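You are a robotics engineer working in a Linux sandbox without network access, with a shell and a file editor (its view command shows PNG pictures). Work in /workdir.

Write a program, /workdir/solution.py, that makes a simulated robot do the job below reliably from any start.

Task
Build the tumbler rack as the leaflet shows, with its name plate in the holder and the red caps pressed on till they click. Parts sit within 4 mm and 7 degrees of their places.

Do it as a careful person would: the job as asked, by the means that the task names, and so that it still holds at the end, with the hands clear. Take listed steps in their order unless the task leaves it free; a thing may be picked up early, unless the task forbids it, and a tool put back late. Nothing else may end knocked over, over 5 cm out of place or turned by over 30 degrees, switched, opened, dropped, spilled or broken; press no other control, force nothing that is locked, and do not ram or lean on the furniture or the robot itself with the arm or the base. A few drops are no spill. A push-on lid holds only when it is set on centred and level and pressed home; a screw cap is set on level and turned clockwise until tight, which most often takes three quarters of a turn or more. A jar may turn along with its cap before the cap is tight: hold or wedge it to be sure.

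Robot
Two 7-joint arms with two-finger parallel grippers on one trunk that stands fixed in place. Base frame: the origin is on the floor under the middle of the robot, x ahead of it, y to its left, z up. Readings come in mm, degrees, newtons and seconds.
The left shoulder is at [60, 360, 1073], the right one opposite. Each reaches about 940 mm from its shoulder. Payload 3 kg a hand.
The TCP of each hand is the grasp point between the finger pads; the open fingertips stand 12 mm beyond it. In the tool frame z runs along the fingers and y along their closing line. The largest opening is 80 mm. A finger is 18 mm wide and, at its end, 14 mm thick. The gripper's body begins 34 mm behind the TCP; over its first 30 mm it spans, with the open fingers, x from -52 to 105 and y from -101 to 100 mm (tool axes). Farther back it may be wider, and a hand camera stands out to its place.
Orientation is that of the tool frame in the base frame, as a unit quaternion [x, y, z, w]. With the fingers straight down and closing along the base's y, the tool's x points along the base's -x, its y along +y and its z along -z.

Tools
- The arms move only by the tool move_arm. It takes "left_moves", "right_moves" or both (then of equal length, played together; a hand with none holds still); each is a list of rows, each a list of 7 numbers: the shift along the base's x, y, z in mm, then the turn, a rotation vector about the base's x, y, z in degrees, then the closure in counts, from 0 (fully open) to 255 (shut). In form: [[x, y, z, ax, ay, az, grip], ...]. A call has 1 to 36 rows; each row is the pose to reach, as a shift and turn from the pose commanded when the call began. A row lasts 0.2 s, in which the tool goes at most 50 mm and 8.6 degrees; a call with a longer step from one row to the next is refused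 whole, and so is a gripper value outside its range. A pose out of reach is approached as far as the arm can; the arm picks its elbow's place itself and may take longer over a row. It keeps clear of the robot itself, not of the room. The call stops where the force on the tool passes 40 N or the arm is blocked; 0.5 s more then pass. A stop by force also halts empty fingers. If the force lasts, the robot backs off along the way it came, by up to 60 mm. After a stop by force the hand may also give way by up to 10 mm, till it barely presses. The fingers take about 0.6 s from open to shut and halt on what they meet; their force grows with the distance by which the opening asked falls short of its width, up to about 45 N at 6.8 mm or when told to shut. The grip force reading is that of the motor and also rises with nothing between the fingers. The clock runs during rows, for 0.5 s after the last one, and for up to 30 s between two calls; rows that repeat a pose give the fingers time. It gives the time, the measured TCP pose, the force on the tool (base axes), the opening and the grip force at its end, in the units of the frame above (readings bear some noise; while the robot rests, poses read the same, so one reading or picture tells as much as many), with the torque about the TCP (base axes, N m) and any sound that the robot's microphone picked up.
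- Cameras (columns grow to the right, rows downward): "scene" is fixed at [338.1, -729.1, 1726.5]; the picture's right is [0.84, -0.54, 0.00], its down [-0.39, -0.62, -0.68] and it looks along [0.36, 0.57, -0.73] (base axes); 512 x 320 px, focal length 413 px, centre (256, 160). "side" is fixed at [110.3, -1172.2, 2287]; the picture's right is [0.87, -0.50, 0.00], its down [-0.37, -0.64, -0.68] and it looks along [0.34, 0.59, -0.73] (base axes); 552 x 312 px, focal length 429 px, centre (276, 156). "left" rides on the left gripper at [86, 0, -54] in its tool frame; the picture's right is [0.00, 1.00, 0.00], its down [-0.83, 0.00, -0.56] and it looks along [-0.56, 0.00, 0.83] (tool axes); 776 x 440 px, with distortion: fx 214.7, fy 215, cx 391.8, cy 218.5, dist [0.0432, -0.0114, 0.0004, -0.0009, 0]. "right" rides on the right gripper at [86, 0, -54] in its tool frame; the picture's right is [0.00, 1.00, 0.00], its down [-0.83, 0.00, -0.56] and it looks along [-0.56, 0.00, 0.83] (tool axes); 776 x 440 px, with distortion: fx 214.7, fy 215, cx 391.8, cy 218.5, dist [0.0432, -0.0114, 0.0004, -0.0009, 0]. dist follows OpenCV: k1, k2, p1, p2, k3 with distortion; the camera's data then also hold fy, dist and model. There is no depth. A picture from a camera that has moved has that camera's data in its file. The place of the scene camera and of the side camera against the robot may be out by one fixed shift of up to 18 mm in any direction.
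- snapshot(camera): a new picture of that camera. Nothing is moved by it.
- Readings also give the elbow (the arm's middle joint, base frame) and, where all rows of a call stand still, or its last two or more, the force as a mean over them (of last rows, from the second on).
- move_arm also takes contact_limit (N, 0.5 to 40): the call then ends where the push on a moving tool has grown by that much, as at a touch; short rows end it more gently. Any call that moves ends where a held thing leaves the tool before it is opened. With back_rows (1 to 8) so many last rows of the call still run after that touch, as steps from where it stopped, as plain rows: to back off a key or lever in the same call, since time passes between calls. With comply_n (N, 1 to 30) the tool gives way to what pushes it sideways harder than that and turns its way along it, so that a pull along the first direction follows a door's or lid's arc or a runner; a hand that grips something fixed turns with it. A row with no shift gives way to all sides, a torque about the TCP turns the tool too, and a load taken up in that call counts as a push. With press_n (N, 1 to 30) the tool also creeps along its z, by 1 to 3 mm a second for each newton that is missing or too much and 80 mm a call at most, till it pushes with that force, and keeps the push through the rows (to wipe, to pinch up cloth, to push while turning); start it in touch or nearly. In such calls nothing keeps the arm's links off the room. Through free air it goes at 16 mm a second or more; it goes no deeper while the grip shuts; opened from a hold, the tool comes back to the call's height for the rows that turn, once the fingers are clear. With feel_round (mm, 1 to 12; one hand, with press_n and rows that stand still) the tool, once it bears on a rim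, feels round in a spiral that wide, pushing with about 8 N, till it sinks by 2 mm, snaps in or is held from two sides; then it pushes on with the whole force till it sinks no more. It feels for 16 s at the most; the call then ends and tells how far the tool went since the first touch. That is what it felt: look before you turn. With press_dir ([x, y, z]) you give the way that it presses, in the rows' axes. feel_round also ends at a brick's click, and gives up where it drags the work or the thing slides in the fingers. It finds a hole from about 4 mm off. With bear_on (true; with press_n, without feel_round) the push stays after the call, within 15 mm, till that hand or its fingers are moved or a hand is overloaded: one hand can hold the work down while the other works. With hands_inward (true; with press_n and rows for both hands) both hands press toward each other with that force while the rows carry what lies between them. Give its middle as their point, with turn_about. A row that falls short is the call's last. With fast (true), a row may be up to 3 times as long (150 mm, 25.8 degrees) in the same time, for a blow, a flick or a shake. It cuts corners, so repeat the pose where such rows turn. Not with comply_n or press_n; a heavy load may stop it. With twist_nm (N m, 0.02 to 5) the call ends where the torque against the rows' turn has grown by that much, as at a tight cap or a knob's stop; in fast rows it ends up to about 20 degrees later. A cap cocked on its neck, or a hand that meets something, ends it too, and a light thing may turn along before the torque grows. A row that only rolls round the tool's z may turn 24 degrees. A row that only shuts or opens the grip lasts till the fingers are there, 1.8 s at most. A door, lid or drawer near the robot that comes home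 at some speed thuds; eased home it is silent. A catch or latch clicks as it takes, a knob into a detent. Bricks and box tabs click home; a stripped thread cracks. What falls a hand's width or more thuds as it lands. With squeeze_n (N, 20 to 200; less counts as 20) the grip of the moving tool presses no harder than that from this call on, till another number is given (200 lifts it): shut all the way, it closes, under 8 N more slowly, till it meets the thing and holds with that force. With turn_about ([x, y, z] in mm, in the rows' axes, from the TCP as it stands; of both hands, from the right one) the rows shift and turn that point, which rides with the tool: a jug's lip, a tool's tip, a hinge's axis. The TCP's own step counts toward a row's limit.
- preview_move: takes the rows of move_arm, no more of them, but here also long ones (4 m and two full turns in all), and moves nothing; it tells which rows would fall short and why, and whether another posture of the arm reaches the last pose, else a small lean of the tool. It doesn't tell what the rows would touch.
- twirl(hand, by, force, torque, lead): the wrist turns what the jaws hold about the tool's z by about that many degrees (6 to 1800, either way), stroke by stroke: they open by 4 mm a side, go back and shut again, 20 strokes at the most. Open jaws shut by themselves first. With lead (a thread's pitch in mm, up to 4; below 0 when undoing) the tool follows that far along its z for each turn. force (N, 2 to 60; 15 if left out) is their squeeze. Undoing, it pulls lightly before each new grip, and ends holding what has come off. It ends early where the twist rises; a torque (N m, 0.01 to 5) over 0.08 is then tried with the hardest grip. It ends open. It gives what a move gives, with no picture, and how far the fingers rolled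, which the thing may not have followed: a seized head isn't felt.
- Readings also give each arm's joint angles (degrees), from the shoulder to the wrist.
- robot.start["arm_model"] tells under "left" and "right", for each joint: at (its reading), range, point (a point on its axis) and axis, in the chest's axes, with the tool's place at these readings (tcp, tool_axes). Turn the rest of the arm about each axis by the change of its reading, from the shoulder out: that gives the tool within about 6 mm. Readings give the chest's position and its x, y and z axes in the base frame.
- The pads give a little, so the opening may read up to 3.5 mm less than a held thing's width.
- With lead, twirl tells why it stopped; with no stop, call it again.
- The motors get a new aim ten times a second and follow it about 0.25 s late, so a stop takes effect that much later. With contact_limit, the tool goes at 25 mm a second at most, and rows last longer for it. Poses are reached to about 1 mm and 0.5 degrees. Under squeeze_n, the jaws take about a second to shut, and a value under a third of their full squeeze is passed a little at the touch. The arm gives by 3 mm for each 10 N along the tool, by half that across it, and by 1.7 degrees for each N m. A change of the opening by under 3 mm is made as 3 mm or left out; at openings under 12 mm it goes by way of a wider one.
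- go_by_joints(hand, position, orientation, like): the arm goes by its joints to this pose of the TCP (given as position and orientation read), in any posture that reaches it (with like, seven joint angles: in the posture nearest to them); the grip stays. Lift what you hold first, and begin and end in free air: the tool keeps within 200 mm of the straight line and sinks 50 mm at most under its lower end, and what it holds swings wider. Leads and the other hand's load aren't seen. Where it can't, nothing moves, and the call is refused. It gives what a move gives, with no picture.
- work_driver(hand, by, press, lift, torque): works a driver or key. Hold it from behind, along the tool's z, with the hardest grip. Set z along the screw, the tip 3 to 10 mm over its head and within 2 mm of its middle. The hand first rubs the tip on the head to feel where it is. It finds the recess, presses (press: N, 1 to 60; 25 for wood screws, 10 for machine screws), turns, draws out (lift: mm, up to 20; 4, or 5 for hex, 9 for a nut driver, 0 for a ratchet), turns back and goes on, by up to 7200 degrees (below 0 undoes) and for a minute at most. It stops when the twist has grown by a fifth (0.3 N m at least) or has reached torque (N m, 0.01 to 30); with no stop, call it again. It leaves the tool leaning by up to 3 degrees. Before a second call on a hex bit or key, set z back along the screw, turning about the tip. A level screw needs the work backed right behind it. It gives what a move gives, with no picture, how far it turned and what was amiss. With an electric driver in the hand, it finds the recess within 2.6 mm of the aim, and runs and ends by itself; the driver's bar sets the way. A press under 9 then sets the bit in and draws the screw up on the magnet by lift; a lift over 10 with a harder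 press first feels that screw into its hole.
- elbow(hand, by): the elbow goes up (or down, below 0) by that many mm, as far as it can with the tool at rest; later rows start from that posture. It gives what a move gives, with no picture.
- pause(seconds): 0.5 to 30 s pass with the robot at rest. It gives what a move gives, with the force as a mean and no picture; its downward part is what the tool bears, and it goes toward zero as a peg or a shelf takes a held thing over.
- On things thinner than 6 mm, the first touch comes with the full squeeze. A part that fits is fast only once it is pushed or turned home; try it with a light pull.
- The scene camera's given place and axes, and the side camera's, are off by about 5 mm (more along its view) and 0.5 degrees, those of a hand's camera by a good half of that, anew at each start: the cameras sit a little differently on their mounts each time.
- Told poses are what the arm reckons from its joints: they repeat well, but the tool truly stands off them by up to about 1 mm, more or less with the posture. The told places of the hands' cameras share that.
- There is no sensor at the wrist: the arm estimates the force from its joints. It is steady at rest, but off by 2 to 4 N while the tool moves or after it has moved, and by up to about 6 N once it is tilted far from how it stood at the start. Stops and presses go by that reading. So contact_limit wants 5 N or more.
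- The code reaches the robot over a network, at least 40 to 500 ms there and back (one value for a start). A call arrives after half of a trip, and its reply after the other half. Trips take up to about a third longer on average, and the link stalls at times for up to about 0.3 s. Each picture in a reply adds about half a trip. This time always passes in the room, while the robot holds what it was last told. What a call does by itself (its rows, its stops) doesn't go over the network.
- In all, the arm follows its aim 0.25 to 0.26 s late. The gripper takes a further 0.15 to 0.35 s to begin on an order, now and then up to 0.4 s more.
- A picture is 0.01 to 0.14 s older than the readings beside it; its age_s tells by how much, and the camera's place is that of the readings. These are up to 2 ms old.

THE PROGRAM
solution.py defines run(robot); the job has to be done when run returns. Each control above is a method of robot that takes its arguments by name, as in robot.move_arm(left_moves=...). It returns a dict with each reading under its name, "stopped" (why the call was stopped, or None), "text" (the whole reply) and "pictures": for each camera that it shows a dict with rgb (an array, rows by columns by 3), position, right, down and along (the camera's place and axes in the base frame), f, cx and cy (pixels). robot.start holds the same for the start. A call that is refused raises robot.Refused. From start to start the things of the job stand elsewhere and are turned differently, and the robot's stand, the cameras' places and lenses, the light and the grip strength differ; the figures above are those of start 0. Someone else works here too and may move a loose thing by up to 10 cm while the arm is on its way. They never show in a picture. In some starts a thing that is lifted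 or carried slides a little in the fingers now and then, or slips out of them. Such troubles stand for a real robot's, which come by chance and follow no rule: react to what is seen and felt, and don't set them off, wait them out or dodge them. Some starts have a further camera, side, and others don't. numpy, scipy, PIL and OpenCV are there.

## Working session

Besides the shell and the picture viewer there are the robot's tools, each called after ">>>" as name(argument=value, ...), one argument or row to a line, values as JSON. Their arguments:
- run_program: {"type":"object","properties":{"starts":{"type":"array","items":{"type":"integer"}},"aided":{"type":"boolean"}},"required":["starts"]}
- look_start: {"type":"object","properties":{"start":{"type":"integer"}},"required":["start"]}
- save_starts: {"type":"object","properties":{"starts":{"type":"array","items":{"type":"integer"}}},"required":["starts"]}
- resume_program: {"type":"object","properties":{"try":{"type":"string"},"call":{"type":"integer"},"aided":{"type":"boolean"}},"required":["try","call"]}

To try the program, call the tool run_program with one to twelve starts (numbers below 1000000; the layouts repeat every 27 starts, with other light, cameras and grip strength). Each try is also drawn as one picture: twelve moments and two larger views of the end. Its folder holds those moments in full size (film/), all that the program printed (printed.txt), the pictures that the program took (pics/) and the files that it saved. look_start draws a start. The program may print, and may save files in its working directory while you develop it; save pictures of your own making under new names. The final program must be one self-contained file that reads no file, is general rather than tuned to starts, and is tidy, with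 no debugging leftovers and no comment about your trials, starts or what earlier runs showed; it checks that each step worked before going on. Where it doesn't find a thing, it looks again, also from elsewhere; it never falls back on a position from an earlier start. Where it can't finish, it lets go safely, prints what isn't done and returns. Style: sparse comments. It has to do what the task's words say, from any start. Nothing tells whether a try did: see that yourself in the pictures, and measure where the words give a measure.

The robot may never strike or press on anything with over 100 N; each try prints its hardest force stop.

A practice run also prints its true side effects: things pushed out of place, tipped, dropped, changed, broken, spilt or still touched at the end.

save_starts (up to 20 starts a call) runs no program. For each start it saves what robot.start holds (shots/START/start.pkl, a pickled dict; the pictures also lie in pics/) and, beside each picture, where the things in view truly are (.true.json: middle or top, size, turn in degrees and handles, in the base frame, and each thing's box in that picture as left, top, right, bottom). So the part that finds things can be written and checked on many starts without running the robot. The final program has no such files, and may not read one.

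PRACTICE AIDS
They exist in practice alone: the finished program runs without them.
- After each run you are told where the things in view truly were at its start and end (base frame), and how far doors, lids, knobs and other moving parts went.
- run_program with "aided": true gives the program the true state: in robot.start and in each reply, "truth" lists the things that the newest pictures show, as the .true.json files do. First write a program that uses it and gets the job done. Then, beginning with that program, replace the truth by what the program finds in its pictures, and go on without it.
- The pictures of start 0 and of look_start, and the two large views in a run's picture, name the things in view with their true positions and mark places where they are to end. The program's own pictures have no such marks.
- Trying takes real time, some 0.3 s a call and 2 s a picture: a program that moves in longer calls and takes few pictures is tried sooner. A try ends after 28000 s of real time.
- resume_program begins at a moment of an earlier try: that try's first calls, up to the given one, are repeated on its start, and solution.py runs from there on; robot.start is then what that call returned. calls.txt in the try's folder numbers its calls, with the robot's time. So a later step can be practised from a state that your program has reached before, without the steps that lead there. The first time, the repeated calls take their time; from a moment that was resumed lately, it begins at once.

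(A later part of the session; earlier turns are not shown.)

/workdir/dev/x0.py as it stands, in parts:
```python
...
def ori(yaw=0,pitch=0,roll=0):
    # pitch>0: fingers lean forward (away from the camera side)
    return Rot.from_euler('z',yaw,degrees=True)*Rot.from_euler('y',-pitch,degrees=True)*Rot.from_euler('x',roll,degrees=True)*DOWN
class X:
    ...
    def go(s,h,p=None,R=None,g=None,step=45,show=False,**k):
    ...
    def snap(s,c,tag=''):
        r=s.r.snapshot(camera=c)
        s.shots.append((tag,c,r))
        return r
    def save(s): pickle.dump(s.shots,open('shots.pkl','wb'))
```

View /workdir/runs/004_start3/film.png

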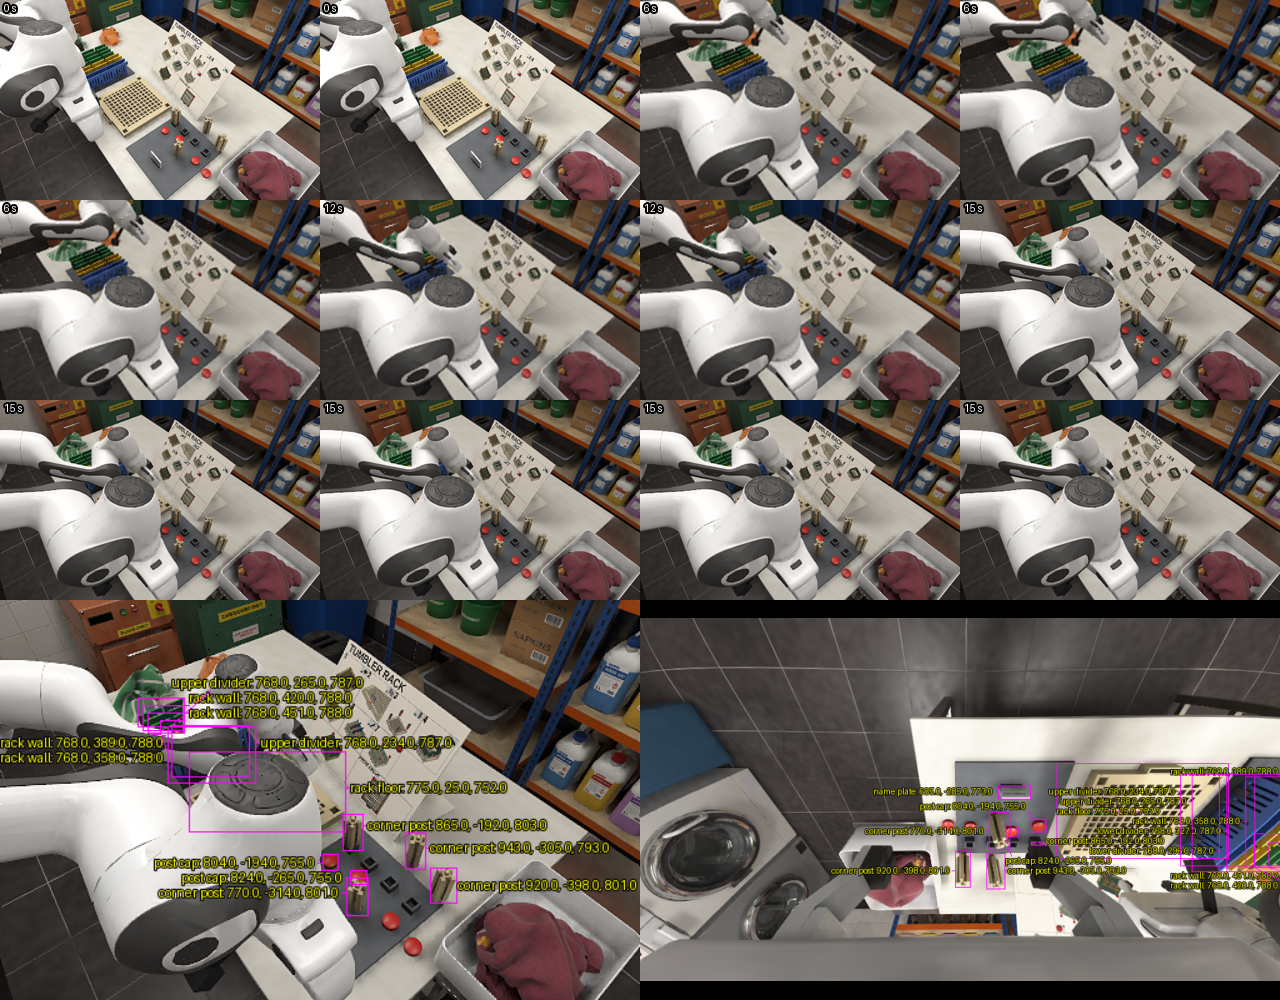

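```bash
cd /workdir; python3 - <<'E'
from PIL import Image
a=Image.open('runs/004_start3/pics/012_left.png').rotate(180).crop((180,20,660,320)).resize((1920,1200),Image.LANCZOS); a.save('v/a.png')
a=Image.open('runs/004_start3/pics/017_left.png').rotate(180).resize((1552,880),Image.LANCZOS); a.save('v/b.png')
E
```

```text
(no output)
```

View /workdir/v/a.png

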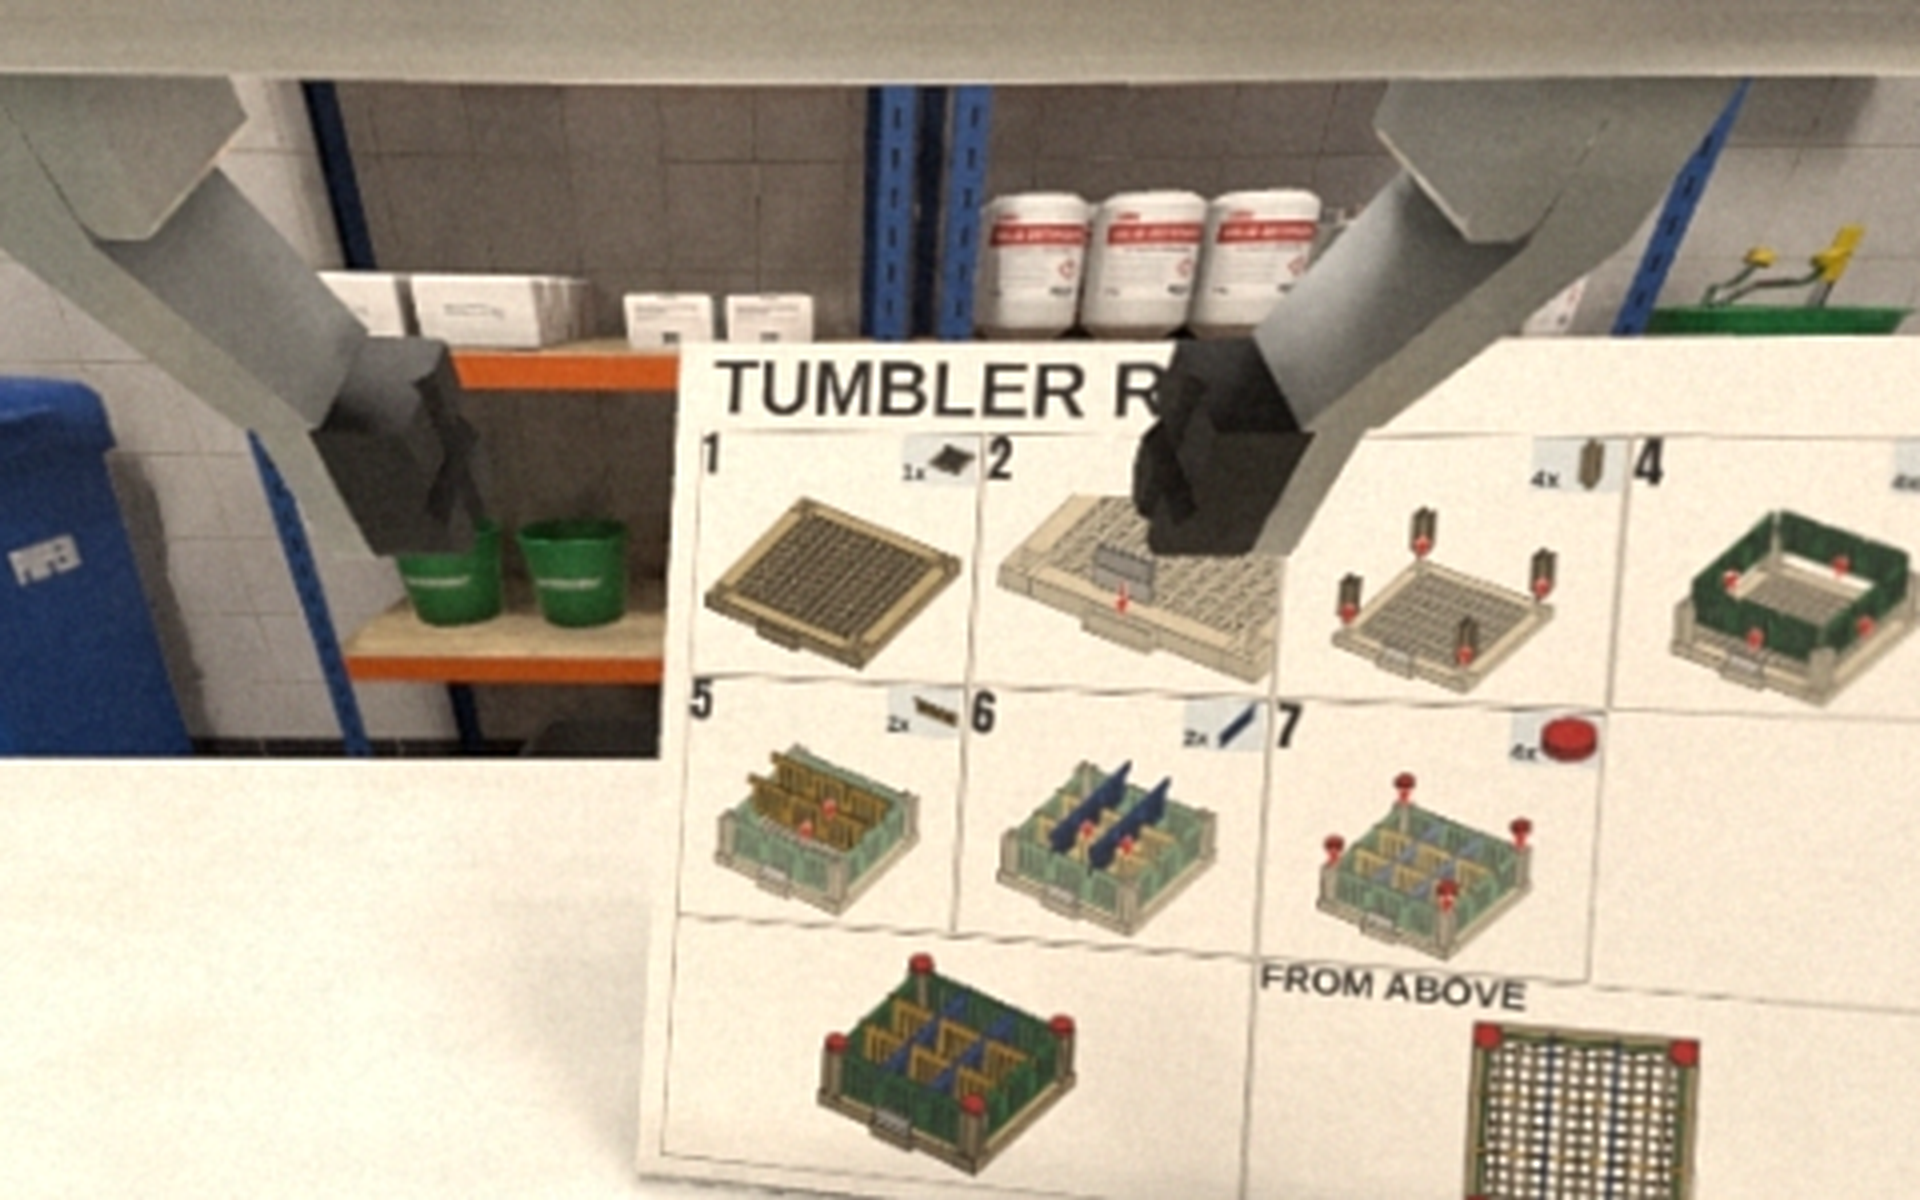

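View /workdir/v/b.png

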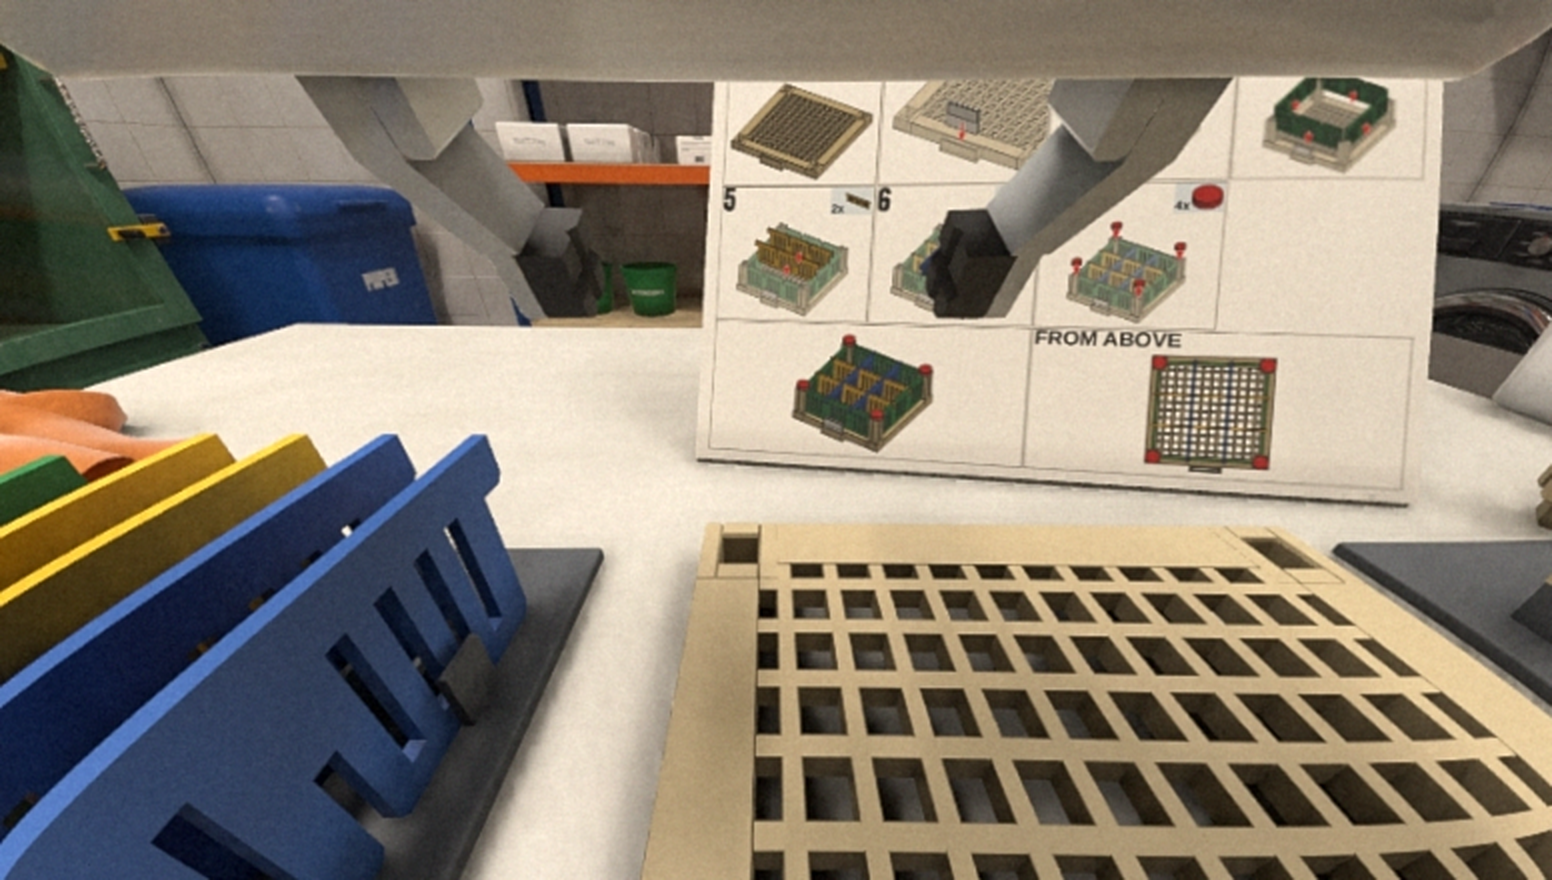

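```bash
cd /workdir; cat > dev/kin.py <<'E'
import numpy as np, pickle
from scipy.spatial.transform import Rotation as Rot
def fk(m,q):
    P=np.array(m['point']);A=np.array(m['axis']);d=np.radians(np.array(q)-m['at'])
    R=np.eye(3);t=np.zeros(3);pts=[]
    for i in range(7):
        pts.append(R@P[i]+t)
        Ri=Rot.from_rotvec(A[i]/np.linalg.norm(A[i])*d[i]).as_matrix()
        t=R@(P[i]-Ri@P[i])+t;R=R@Ri
    return R@m['tcp']+t+[0,0,1073],R@np.array(m['tool_axes']).T,np.array(pts)+[0,0,1073]
if __name__=='__main__':
    st=pickle.load(open('shots/3/start.pkl','rb'))
    for h in ('left','right'):
        m=st['arm_model'][h]
        p,R,pts=fk(m,[0]*7); print(h,p.round(1),R.round(2),pts.round(1))
    m=st['arm_model']['left']
    for q in ([26.3, 74.3, -1.4, 32.8, -11.5, 51.1, 31.5],[17.4, 69.4, 1.4, 25.0, -10.0, 61.8, 20.5]):
        p,R,pts=fk(m,q); print(p,np.linalg.norm(pts[4]-pts[0]))
E
python3 dev/kin.py
cat dev/x0.py > solution.py; cat >> solution.py <<'E'
def run(robot):
    x=X(robot)
    G=lambda mm:int(round(255*(1-mm/80)))
    def grip(h,g,**k):
        x.g[h]=g; r=robot.move_arm(**{h+'_moves':[[0,0,0,0,0,0,g]]},**k); x.last=r
        print('grip',h,g,r[h+'_finger_gap'],r[h+'_finger_force'],r[h+'_force'],r['stopped'],r['time_s'])
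    x.go('left',[600,300,1000],ori())
    # post and cap close-ups
    x.go('right',[800,-314,900],ori(0,0)); x.snap('right','posttop')
    x.go('right',[850,-314,905],ori(0,5)); x.snap('right','posttop2')
    x.go('right',[660,-285,900],ori(0,0))
    x.go('right',[660,-285,815],ori(0,10)); x.snap('right','plate')
    x.go('right',[660,-285,930],ori(0,0))
    x.go('right',[690,25,900],ori(0,0)); 
    x.go('right',[690,25,800],ori(0,0)); x.snap('right','holder')
    x.go('right',[620,25,790],ori(0,15)); x.snap('right','holder2')
    x.go('right',[720,-91,800],ori(0,0)); x.snap('right','socket')
    x.go('right',[720,25,930],ori(0,0)); x.snap('right','floor')
    x.go('right',[620,-20,1000],ori(90,56)); x.snap('right','lefthand')
    for y,tag in ((234,'blue'),(296,'yellow'),(358,'green')):
        x.go('left',[768,y,900],ori(),G(18))
        x.go('left',[768,y,818],contact_limit=10)
        grip('left',255)
        x.snap('left','hold'+tag)
        x.go('left',[768,y,950],step=20)
        x.go('left',[620,80,1000]); x.snap('right',tag)
        x.go('left',[540,40,1000]); x.snap('right',tag+'2')
        x.go('left',[620,80,1000])
        x.go('left',[768,y,950])
        x.go('left',[768,y,860])
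        x.go('left',[768,y,818],contact_limit=10,show=True)
        grip('left',G(18))
        x.go('left',[768,y,950])
    x.go('left',[620,160,960],ori(),255); x.snap('right','hand side')
    x.go('left',[620,100,950],ori(-90),G(30)); x.snap('right','hand front')
    x.go('left',[620,200,1000],ori(-90),0)
    x.go('right',[620,-250,1000],ori(0,0))
    x.go('left',[620,60,1000],ori(-90,56))
    x.go('right',[770,-314,920],ori(27,0),G(50))
    x.go('right',[770,-314,835],contact_limit=10); x.snap('right','postopen')
    grip('right',255); x.snap('right','postheld')
    x.go('right',[770,-314,980],step=20)
    x.go('right',[620,-50,1000],ori(90,0)); x.snap('right','postair')
    x.go('right',[620,-10,1000],ori(90,0)); x.snap('left','post')
    x.go('right',[620,-70,980],ori(90,70)); x.snap('left','postbottom')
    x.go('right',[770,-314,980],ori(27,0))
    x.go('right',[770,-314,835],contact_limit=6)
    grip('right',G(50))
    x.go('right',[770,-314,950])
    x.save()
E
```

```text
left [ -27.9  360.  1980.1] [[ 1.  0.  0.]
 [-0.  1.  0.]
 [-0. -0.  1.]] [[  60.   360.  1073. ]
 [  60.   360.  1073. ]
 [  60.   360.  1389. ]
 [ 142.5  360.  1389. ]
 [  60.1  360.  1773. ]
 [  60.1  360.  1773. ]
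 [ -27.9  360.  1880.1]]
right [ -28.1 -360.  1980.1] [[ 1. -0.  0.]
 [ 0.  1. -0.]
 [-0.  0.  1.]] [[  60.  -360.  1073. ]
 [  60.  -360.  1073. ]
 [  60.  -360.  1389. ]
 [ 142.5 -360.  1389.1]
 [  59.9 -360.  1773.1]
 [  59.9 -360.  1773.1]
 [ -28.  -360.  1880.1]]
[ 8.59951521e+02 -5.04354032e-01  8.88029125e+02] 718.3767502128396
[ 902.86861723  112.01333518 1007.41788299] 719.2898014289613
```

>>> run_program(
  starts=[3],
)

```text
start 3: the program ran to its end; ended at 135 s after 88 calls; force stops 2, the hardest at 40 N; side effects: none; picture: runs/005_start3/film.png
truly, at the start (base frame, mm): rack floor middle [775.0, 25.0, 752.0], turned -90.0 degrees; corner post middle [865.0, -192.0, 803.0], turned -90.0 degrees; corner post middle [943.0, -305.0, 793.0], turned -52.0 degrees; corner post middle [770.0, -314.0, 801.0], turned -63.0 degrees; corner post middle [920.0, -398.0, 801.0], turned 148.0 degrees; rack wall middle [768.0, 451.0, 788.0], turned 0.0 degrees; rack wall middle [768.0, 420.0, 788.0], turned 0.0 degrees; rack wall middle [768.0, 389.0, 788.0], turned 0.0 degrees; rack wall middle [768.0, 358.0, 788.0], turned 0.0 degrees; lower divider middle [768.0, 327.0, 787.0], turned 0.0 degrees; upper divider middle [768.0, 265.0, 787.0], turned 0.0 degrees; lower divider middle [768.0, 296.0, 787.0], turned 0.0 degrees; upper divider middle [768.0, 234.0, 787.0], turned 0.0 degrees; name plate middle [685.0, -285.0, 773.0], turned -90.0 degrees; post cap middle [804.0, -194.0, 755.0], turned -4.0 degrees; post cap middle [824.0, -265.0, 755.0], turned -98.0 degrees
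truly, at the end (base frame, mm): rack floor middle [775.0, 25.0, 752.0], turned -90.0 degrees; corner post middle [865.0, -192.0, 803.0], turned -90.0 degrees; corner post middle [943.0, -305.0, 793.0], turned -52.0 degrees; corner post middle [772.0, -313.0, 801.0], turned -63.0 degrees; corner post middle [920.0, -398.0, 801.0], turned 148.0 degrees; rack wall middle [768.0, 451.0, 788.0], turned 0.0 degrees; rack wall middle [768.0, 420.0, 788.0], turned 0.0 degrees; rack wall middle [768.0, 389.0, 788.0], turned 0.0 degrees; rack wall middle [768.0, 358.0, 788.0], turned 0.0 degrees; lower divider middle [768.0, 327.0, 787.0], turned 0.0 degrees; upper divider middle [768.0, 265.0, 787.0], turned 0.0 degrees; lower divider middle [767.0, 296.0, 787.0], turned 0.0 degrees; upper divider middle [767.0, 234.0, 787.0], turned 0.0 degrees; name plate middle [685.0, -285.0, 773.0], turned -90.0 degrees; post cap middle [804.0, -194.0, 755.0], turned -4.0 degrees; post cap middle [824.0, -265.0, 755.0], turned -98.0 degrees
17.9 0.0 [0.5, -0.3, 1.4] None 89.5
left to [768. 358. 950.] err [ 0.1  0.2 -0.5] [0. 0. 0.] F [0.8, -1.9, -0.3] gap 17.9 J [0.2, 35.0, -0.1, 86.1, 0.3, 59.1, 0.4] t 90.8 None []
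left to [620. 160. 960.] err [0.1 0.  1.1] [0.23 0.11 0.23] F [0.2, 0.0, 0.3] gap 0.0 J [14.7, 15.2, 5.3, 115.6, -2.1, 49.4, 21.3] t 92.6 None []
left to [620. 100. 950.] err [ 0.2 -0.5 -0.8] [-0.08  0.08 -0.32] F [1.4, 0.8, 1.2] gap 30.0 J [7.8, 20.7, 18.3, 110.6, -8.1, 50.0, -60.0] t 95.9 None []
left to [ 620.  200. 1000.] err [-0.2  0.5 -0.1] [-0.24 -0.08  0.32] F [0.3, -0.2, 0.1] gap 79.4 J [0.1, 10.4, 16.4, 116.6, -3.5, 53.3, -71.4] t 97.8 None []
right to [ 620. -250. 1000.] err [-0.2  0.   0.1] [-0.23 -0.34  0.23] F [0.0, -0.6, 0.9] gap 80.2 J [-27.1, 10.4, 39.5, 119.1, -8.5, 52.9, 16.9] t 101.0 None []
left to [ 620.   60. 1000.] err [ 0.5 -0.6  0.8] [ 0.37 -0.26 -0.14] F [0.3, 0.1, 1.4] gap 79.4 J [-11.4, 19.1, 32.0, 116.4, 64.2, 48.0, -118.6] t 103.1 None []
right to [ 770. -314.  920.] err [0.2 0.6 0.7] [-0.05  0.7  -0.29] F [0.3, -1.5, 0.4] gap 50.2 J [-21.8, 43.4, 33.6, 84.3, -25.9, 60.8, -9.1] t 105.5 None []
right to [ 770. -314.  835.] err [-0.7  0.5 -0.2] [0. 0. 0.] F [-0.6, -0.9, 0.5] gap 50.2 J [-19.5, 50.3, 29.7, 85.0, -28.6, 53.1, -7.8] t 109.7 None []
grip right 255 27.7 26.4 [-0.6, -1.1, 0.7] None 111.7
right to [ 770. -314.  980.] err [-0.3 -0.4 -0.3] [ 0.03 -0.11 -0.  ] F [-1.2, -0.3, -1.3] gap 27.7 J [-22.3, 39.3, 34.9, 82.1, -23.3, 66.5, -10.7] t 114.2 None []
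right to [ 620.  -50. 1000.] err [0.6 0.4 0. ] [-0.08 -0.08 -0.16] F [0.0, -0.1, -0.7] gap 27.7 J [-17.7, 30.9, 54.6, 101.4, -28.3, 62.6, -43.2] t 116.4 None []
right to [ 620.  -10. 1000.] err [ 0.3 -0.9  0.2] [ 0.41 -0.08  0.32] F [-0.2, 0.1, -1.1] gap 27.7 J [-11.9, 34.2, 53.1, 96.5, -29.6, 64.2, -40.7] t 118.2 None []
right to [620. -70. 980.] err [-0.2  1.1 -0.1] [-0.33  0.18  0.03] F [-1.5, -2.8, -2.6] gap 27.7 J [-55.8, 76.6, 80.3, 122.9, -9.5, 24.3, -81.7] t 121.6 None []
right to [ 770. -314.  980.] err [-0.4 -0.7 -1.2] [ 0.05 -0.22  0.07] F [0.0, -0.5, -0.8] gap 27.7 J [-22.1, 38.5, 34.1, 83.2, -22.7, 64.9, -11.4] t 125.6 None []
right to [ 770. -314.  835.] err [0.  0.4 0.5] [-0.   -0.    0.11] F [-0.4, -0.2, 0.6] gap 27.7 J [-19.6, 50.0, 29.6, 85.7, -28.8, 51.8, -8.0] t 132.0 None []
grip right 96 49.8 0.0 [0.0, -0.2, 0.0] None 134.0
right to [ 770. -314.  950.] err [ 0.7  0.5 -0.4] [0. 0. 0.] F [0.6, -0.6, -0.9] gap 49.8 J [-21.2, 40.3, 32.7, 84.4, -23.4, 61.9, -10.9] t 135.2 None []
```

```bash
cd /workdir; grep -E '^(left to|right to|grip)' runs/005_start3/printed.txt | head -26 | cut -c1-330; grep -vE '^(left|right|grip|chest|time)' runs/005_start3/printed.txt | head; cat > dev/mont.py <<'E'
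import pickle,sys
from PIL import Image, ImageDraw
S=pickle.load(open(sys.argv[1]+'/shots.pkl','rb'))
tags=sys.argv[3:]
L=[(t,r['pictures'][c]['rgb']) for t,c,r in S if t in tags or not tags]
n=len(L); cols=1 if n==1 else 2; sc=2 if n==1 else 1.25
W,H=int(776*sc),int(440*sc)
M=Image.new('RGB',(W*cols,H*((n+cols-1)//cols)))
for i,(t,a) in enumerate(L):
    im=Image.fromarray(a)
    if a.shape[1]==776: im=im.rotate(180)
    im=im.resize((W,H),Image.LANCZOS); ImageDraw.Draw(im).text((5,5),t,fill=(255,255,0),font_size=22); M.paste(im,((i%cols)*W,(i//cols)*H))
M.save(sys.argv[2])
E
python3 dev/mont.py runs/005_start3 v/a.png posttop posttop2 plate holder holder2 socket; python3 dev/mont.py runs/005_start3 v/b.png blue yellow green post postbottom postheld;  python3 dev/mont.py runs/005_start3 v/c.png 'hand side' 'hand front' holdgreen floor
```

```text
left to [ 600.  300. 1000.] err [ 0.3 -0.3  0.5] [0.   0.11 0.  ] F [0.3, -1.7, 0.4] gap 80.2 J [5.4, 4.0, 0.9, 124.6, -0.1, 51.4, 6.4] t 2.0 None []
right to [ 800. -314.  900.] err [ 0.  -0.1  1.4] [0.   0.11 0.  ] F [-0.6, -1.3, 0.6] gap 80.2 J [3.3, 45.4, 0.3, 75.7, -0.2, 59.0, 3.6] t 4.2 None []
right to [ 850. -314.  905.] err [ 0.2  0.4 -1.4] [-0.11  0.19 -0.  ] F [0.0, -0.6, -0.1] gap 80.2 J [3.4, 54.0, 0.0, 61.4, -0.5, 59.8, 3.6] t 5.5 None []
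right to [ 660. -285.  900.] err [ 1.  -0.1  0.3] [ 0.23 -0.46 -0.11] F [-0.4, -0.5, 0.2] gap 80.2 J [6.2, 22.3, 0.9, 115.3, -0.3, 42.0, 7.4] t 8.1 None []
right to [ 660. -285.  815.] err [-0.2  0.4 -0.4] [-0.14  0.36  0.33] F [-0.1, -0.4, -1.0] gap 80.2 J [7.7, 30.2, -0.6, 121.8, -3.1, 18.4, 9.7] t 9.1 None []
right to [ 660. -285.  930.] err [-0.1 -0.2 -0.5] [ 0.   -0.34 -0.11] F [0.1, -0.9, 0.3] gap 80.2 J [6.2, 19.3, 1.0, 114.8, -0.5, 45.5, 7.5] t 10.6 None []
right to [690.  25. 900.] err [-0.1 -0.9  1.2] [-0.11 -0.11 -0.23] F [-0.2, -0.7, -1.3] gap 80.2 J [27.3, 44.5, 5.6, 77.5, -4.8, 58.2, 34.1] t 13.4 None []
right to [690.  25. 800.] err [-0.7  0.8  0. ] [0.23 0.23 0.34] F [-0.3, -0.2, 0.2] gap 80.2 J [27.6, 54.2, 5.2, 76.2, -5.1, 50.1, 33.7] t 15.4 None []
right to [620.  25. 790.] err [0.5 0.2 0. ] [-0.05 -0.17 -0.47] F [0.3, -0.4, 0.2] gap 80.2 J [39.6, 42.4, -5.1, 104.5, -15.2, 21.8, 50.2] t 16.8 None []
right to [720. -91. 800.] err [-0.2  0.   0.1] [0.   0.23 0.34] F [-0.4, -0.7, -0.4] gap 80.2 J [18.1, 49.4, 5.0, 85.2, -5.1, 45.9, 24.7] t 19.2 None []
right to [720.  25. 930.] err [-0.1 -1.  -1.1] [0. 0. 0.] F [0.3, -0.6, 0.0] gap 80.2 J [26.3, 48.9, 6.1, 65.7, -5.0, 65.7, 32.4] t 21.6 None []
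right to [ 620.  -20. 1000.] err [0.7 0.3 0.4] [-0.08 -0.11  0.03] F [0.0, -2.2, -2.7] gap 80.2 J [-42.4, 48.8, 74.2, 118.6, 16.1, 24.8, -88.2] t 25.1 None []
left to [768. 234. 900.] err [-0.9  1.7  0.7] [0. 0. 0.] F [0.4, -0.4, -0.4] gap 17.9 J [8.6, 40.5, 1.7, 84.4, -1.4, 55.1, 10.8] t 27.7 None []
left to [768. 234. 818.] err [ 0.4 -0.1 -0.3] [0. 0. 0.] F [-0.7, 0.5, 1.2] gap 17.9 J [8.9, 48.5, 1.5, 83.6, -1.6, 48.0, 11.0] t 31.7 None []
grip left 255 4.6 26.2 [-0.4, 0.4, 1.5] None 33.6
left to [768. 234. 950.] err [-0.4 -0.4 -1.2] [0.   0.11 0.11] F [-0.2, -0.7, -0.4] gap 4.6 J [8.8, 37.2, 1.8, 82.6, -1.2, 60.4, 10.9] t 35.9 None []
left to [ 620.   80. 1000.] err [-0.5  0.3  0.9] [ 0.11 -0.11 -0.  ] F [0.1, -0.2, -1.6] gap 4.6 J [20.7, 17.2, 6.5, 106.3, -2.3, 56.7, 28.2] t 37.6 None []
left to [ 540.   40. 1000.] err [19.1  9.1  0.4] [-0.23 -0.12  0.23] F [0.6, -0.3, -0.9] gap 4.6 J [23.6, 11.0, 8.6, 115.3, -2.0, 53.6, 33.6] t 39.1 stopped in row 2 (right hand): the force on the tool passed its limit at 40 N (the readings are from after the stop); the commanded pose is now the measured one []
left to [ 620.   80. 1000.] err [ 0.6  2.9 -0.2] [-0.34 -0.12  0.11] F [0.7, -0.3, -0.5] gap 4.6 J [20.3, 17.1, 6.5, 106.8, -2.0, 55.9, 28.1] t 40.4 None []
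left to [768. 234. 950.] err [-0.8 -2.7  0.4] [ 0.11  0.11 -0.11] F [0.3, -1.3, 1.2] gap 4.6 J [8.8, 37.0, 1.8, 82.8, -0.9, 60.1, 11.1] t 42.0 None []
left to [768. 234. 860.] err [ 0.2 -0.3  0.7] [ 0.11 -0.11  0.  ] F [0.2, -0.3, 0.2] gap 4.6 J [8.8, 44.1, 1.6, 84.6, -1.2, 51.1, 11.1] t 43.2 None []
left to [768. 234. 818.] err [-0.1 -0.1 -0.2] [-0.    0.23 -0.  ] F [0.4, -0.4, -0.2] gap 4.6 J [8.9, 48.3, 1.5, 83.9, -1.3, 47.7, 11.0] t 45.6 None []
grip left 198 17.9 0.1 [0.1, 0.2, 0.3] None 47.0
left to [768. 234. 950.] err [ 0.   0.5 -0.5] [-0.11 -0.34  0.  ] F [1.0, -0.9, -0.3] gap 17.9 J [8.7, 36.9, 1.7, 83.1, -1.0, 59.7, 10.9] t 48.3 None []
left to [768. 296. 900.] err [0.2 0.4 0. ] [0.11 0.11 0.11] F [0.2, -0.8, 0.6] gap 17.9 J [4.6, 39.3, 0.8, 86.5, -0.7, 54.3, 5.6] t 49.5 None []
left to [768. 296. 818.] err [ 0.3 -0.4  0.2] [0. 0. 0.] F [0.5, 0.1, 0.3] gap 17.9 J [4.7, 47.0, 0.7, 86.2, -0.8, 46.9, 5.7] t 53.4 None []
stops so far: 1, the hardest at 40 N
['stopped', 'text', 'time_s', 'left_position', 'left_orientation', 'left_force', 'left_moment', 'left_finger_gap', 'left_finger_force', 'left_joint angles', 'left_elbow', 'right_position', 'right_orientation', 'right_force', 'right_moment', 'right_finger_gap', 'right_finger_force', 'right_joint angles', 'right_elbow', "left joints allow a turn about the tool's z of", 'chest position', 'chest axes', 'stops so far', 'pictures']
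stops so far: 1, the hardest at 40 N
['stopped', 'text', 'time_s', 'left_position', 'left_orientation', 'left_force', 'left_moment', 'left_finger_gap', 'left_finger_force', 'left_joint angles', 'left_elbow', 'right_position', 'right_orientation', 'right_force', 'right_moment', 'right_finger_gap', 'right_finger_force', 'right_joint angles', 'right_elbow', "left joints allow a turn about the tool's z of", 'chest position', 'chest axes', 'stops so far', 'pictures']
stops so far: 2, the hardest at 40 N
['stopped', 'text', 'time_s', 'left_position', 'left_orientation', 'left_force', 'left_moment', 'left_finger_gap', 'left_finger_force', 'left_joint angles', 'left_elbow', 'right_position', 'right_orientation', 'right_force', 'right_moment', 'right_finger_gap', 'right_finger_force', 'right_joint angles', 'right_elbow', "left joints allow a turn about the tool's z of", 'chest position', 'chest axes', 'stops so far', 'pictures']
```

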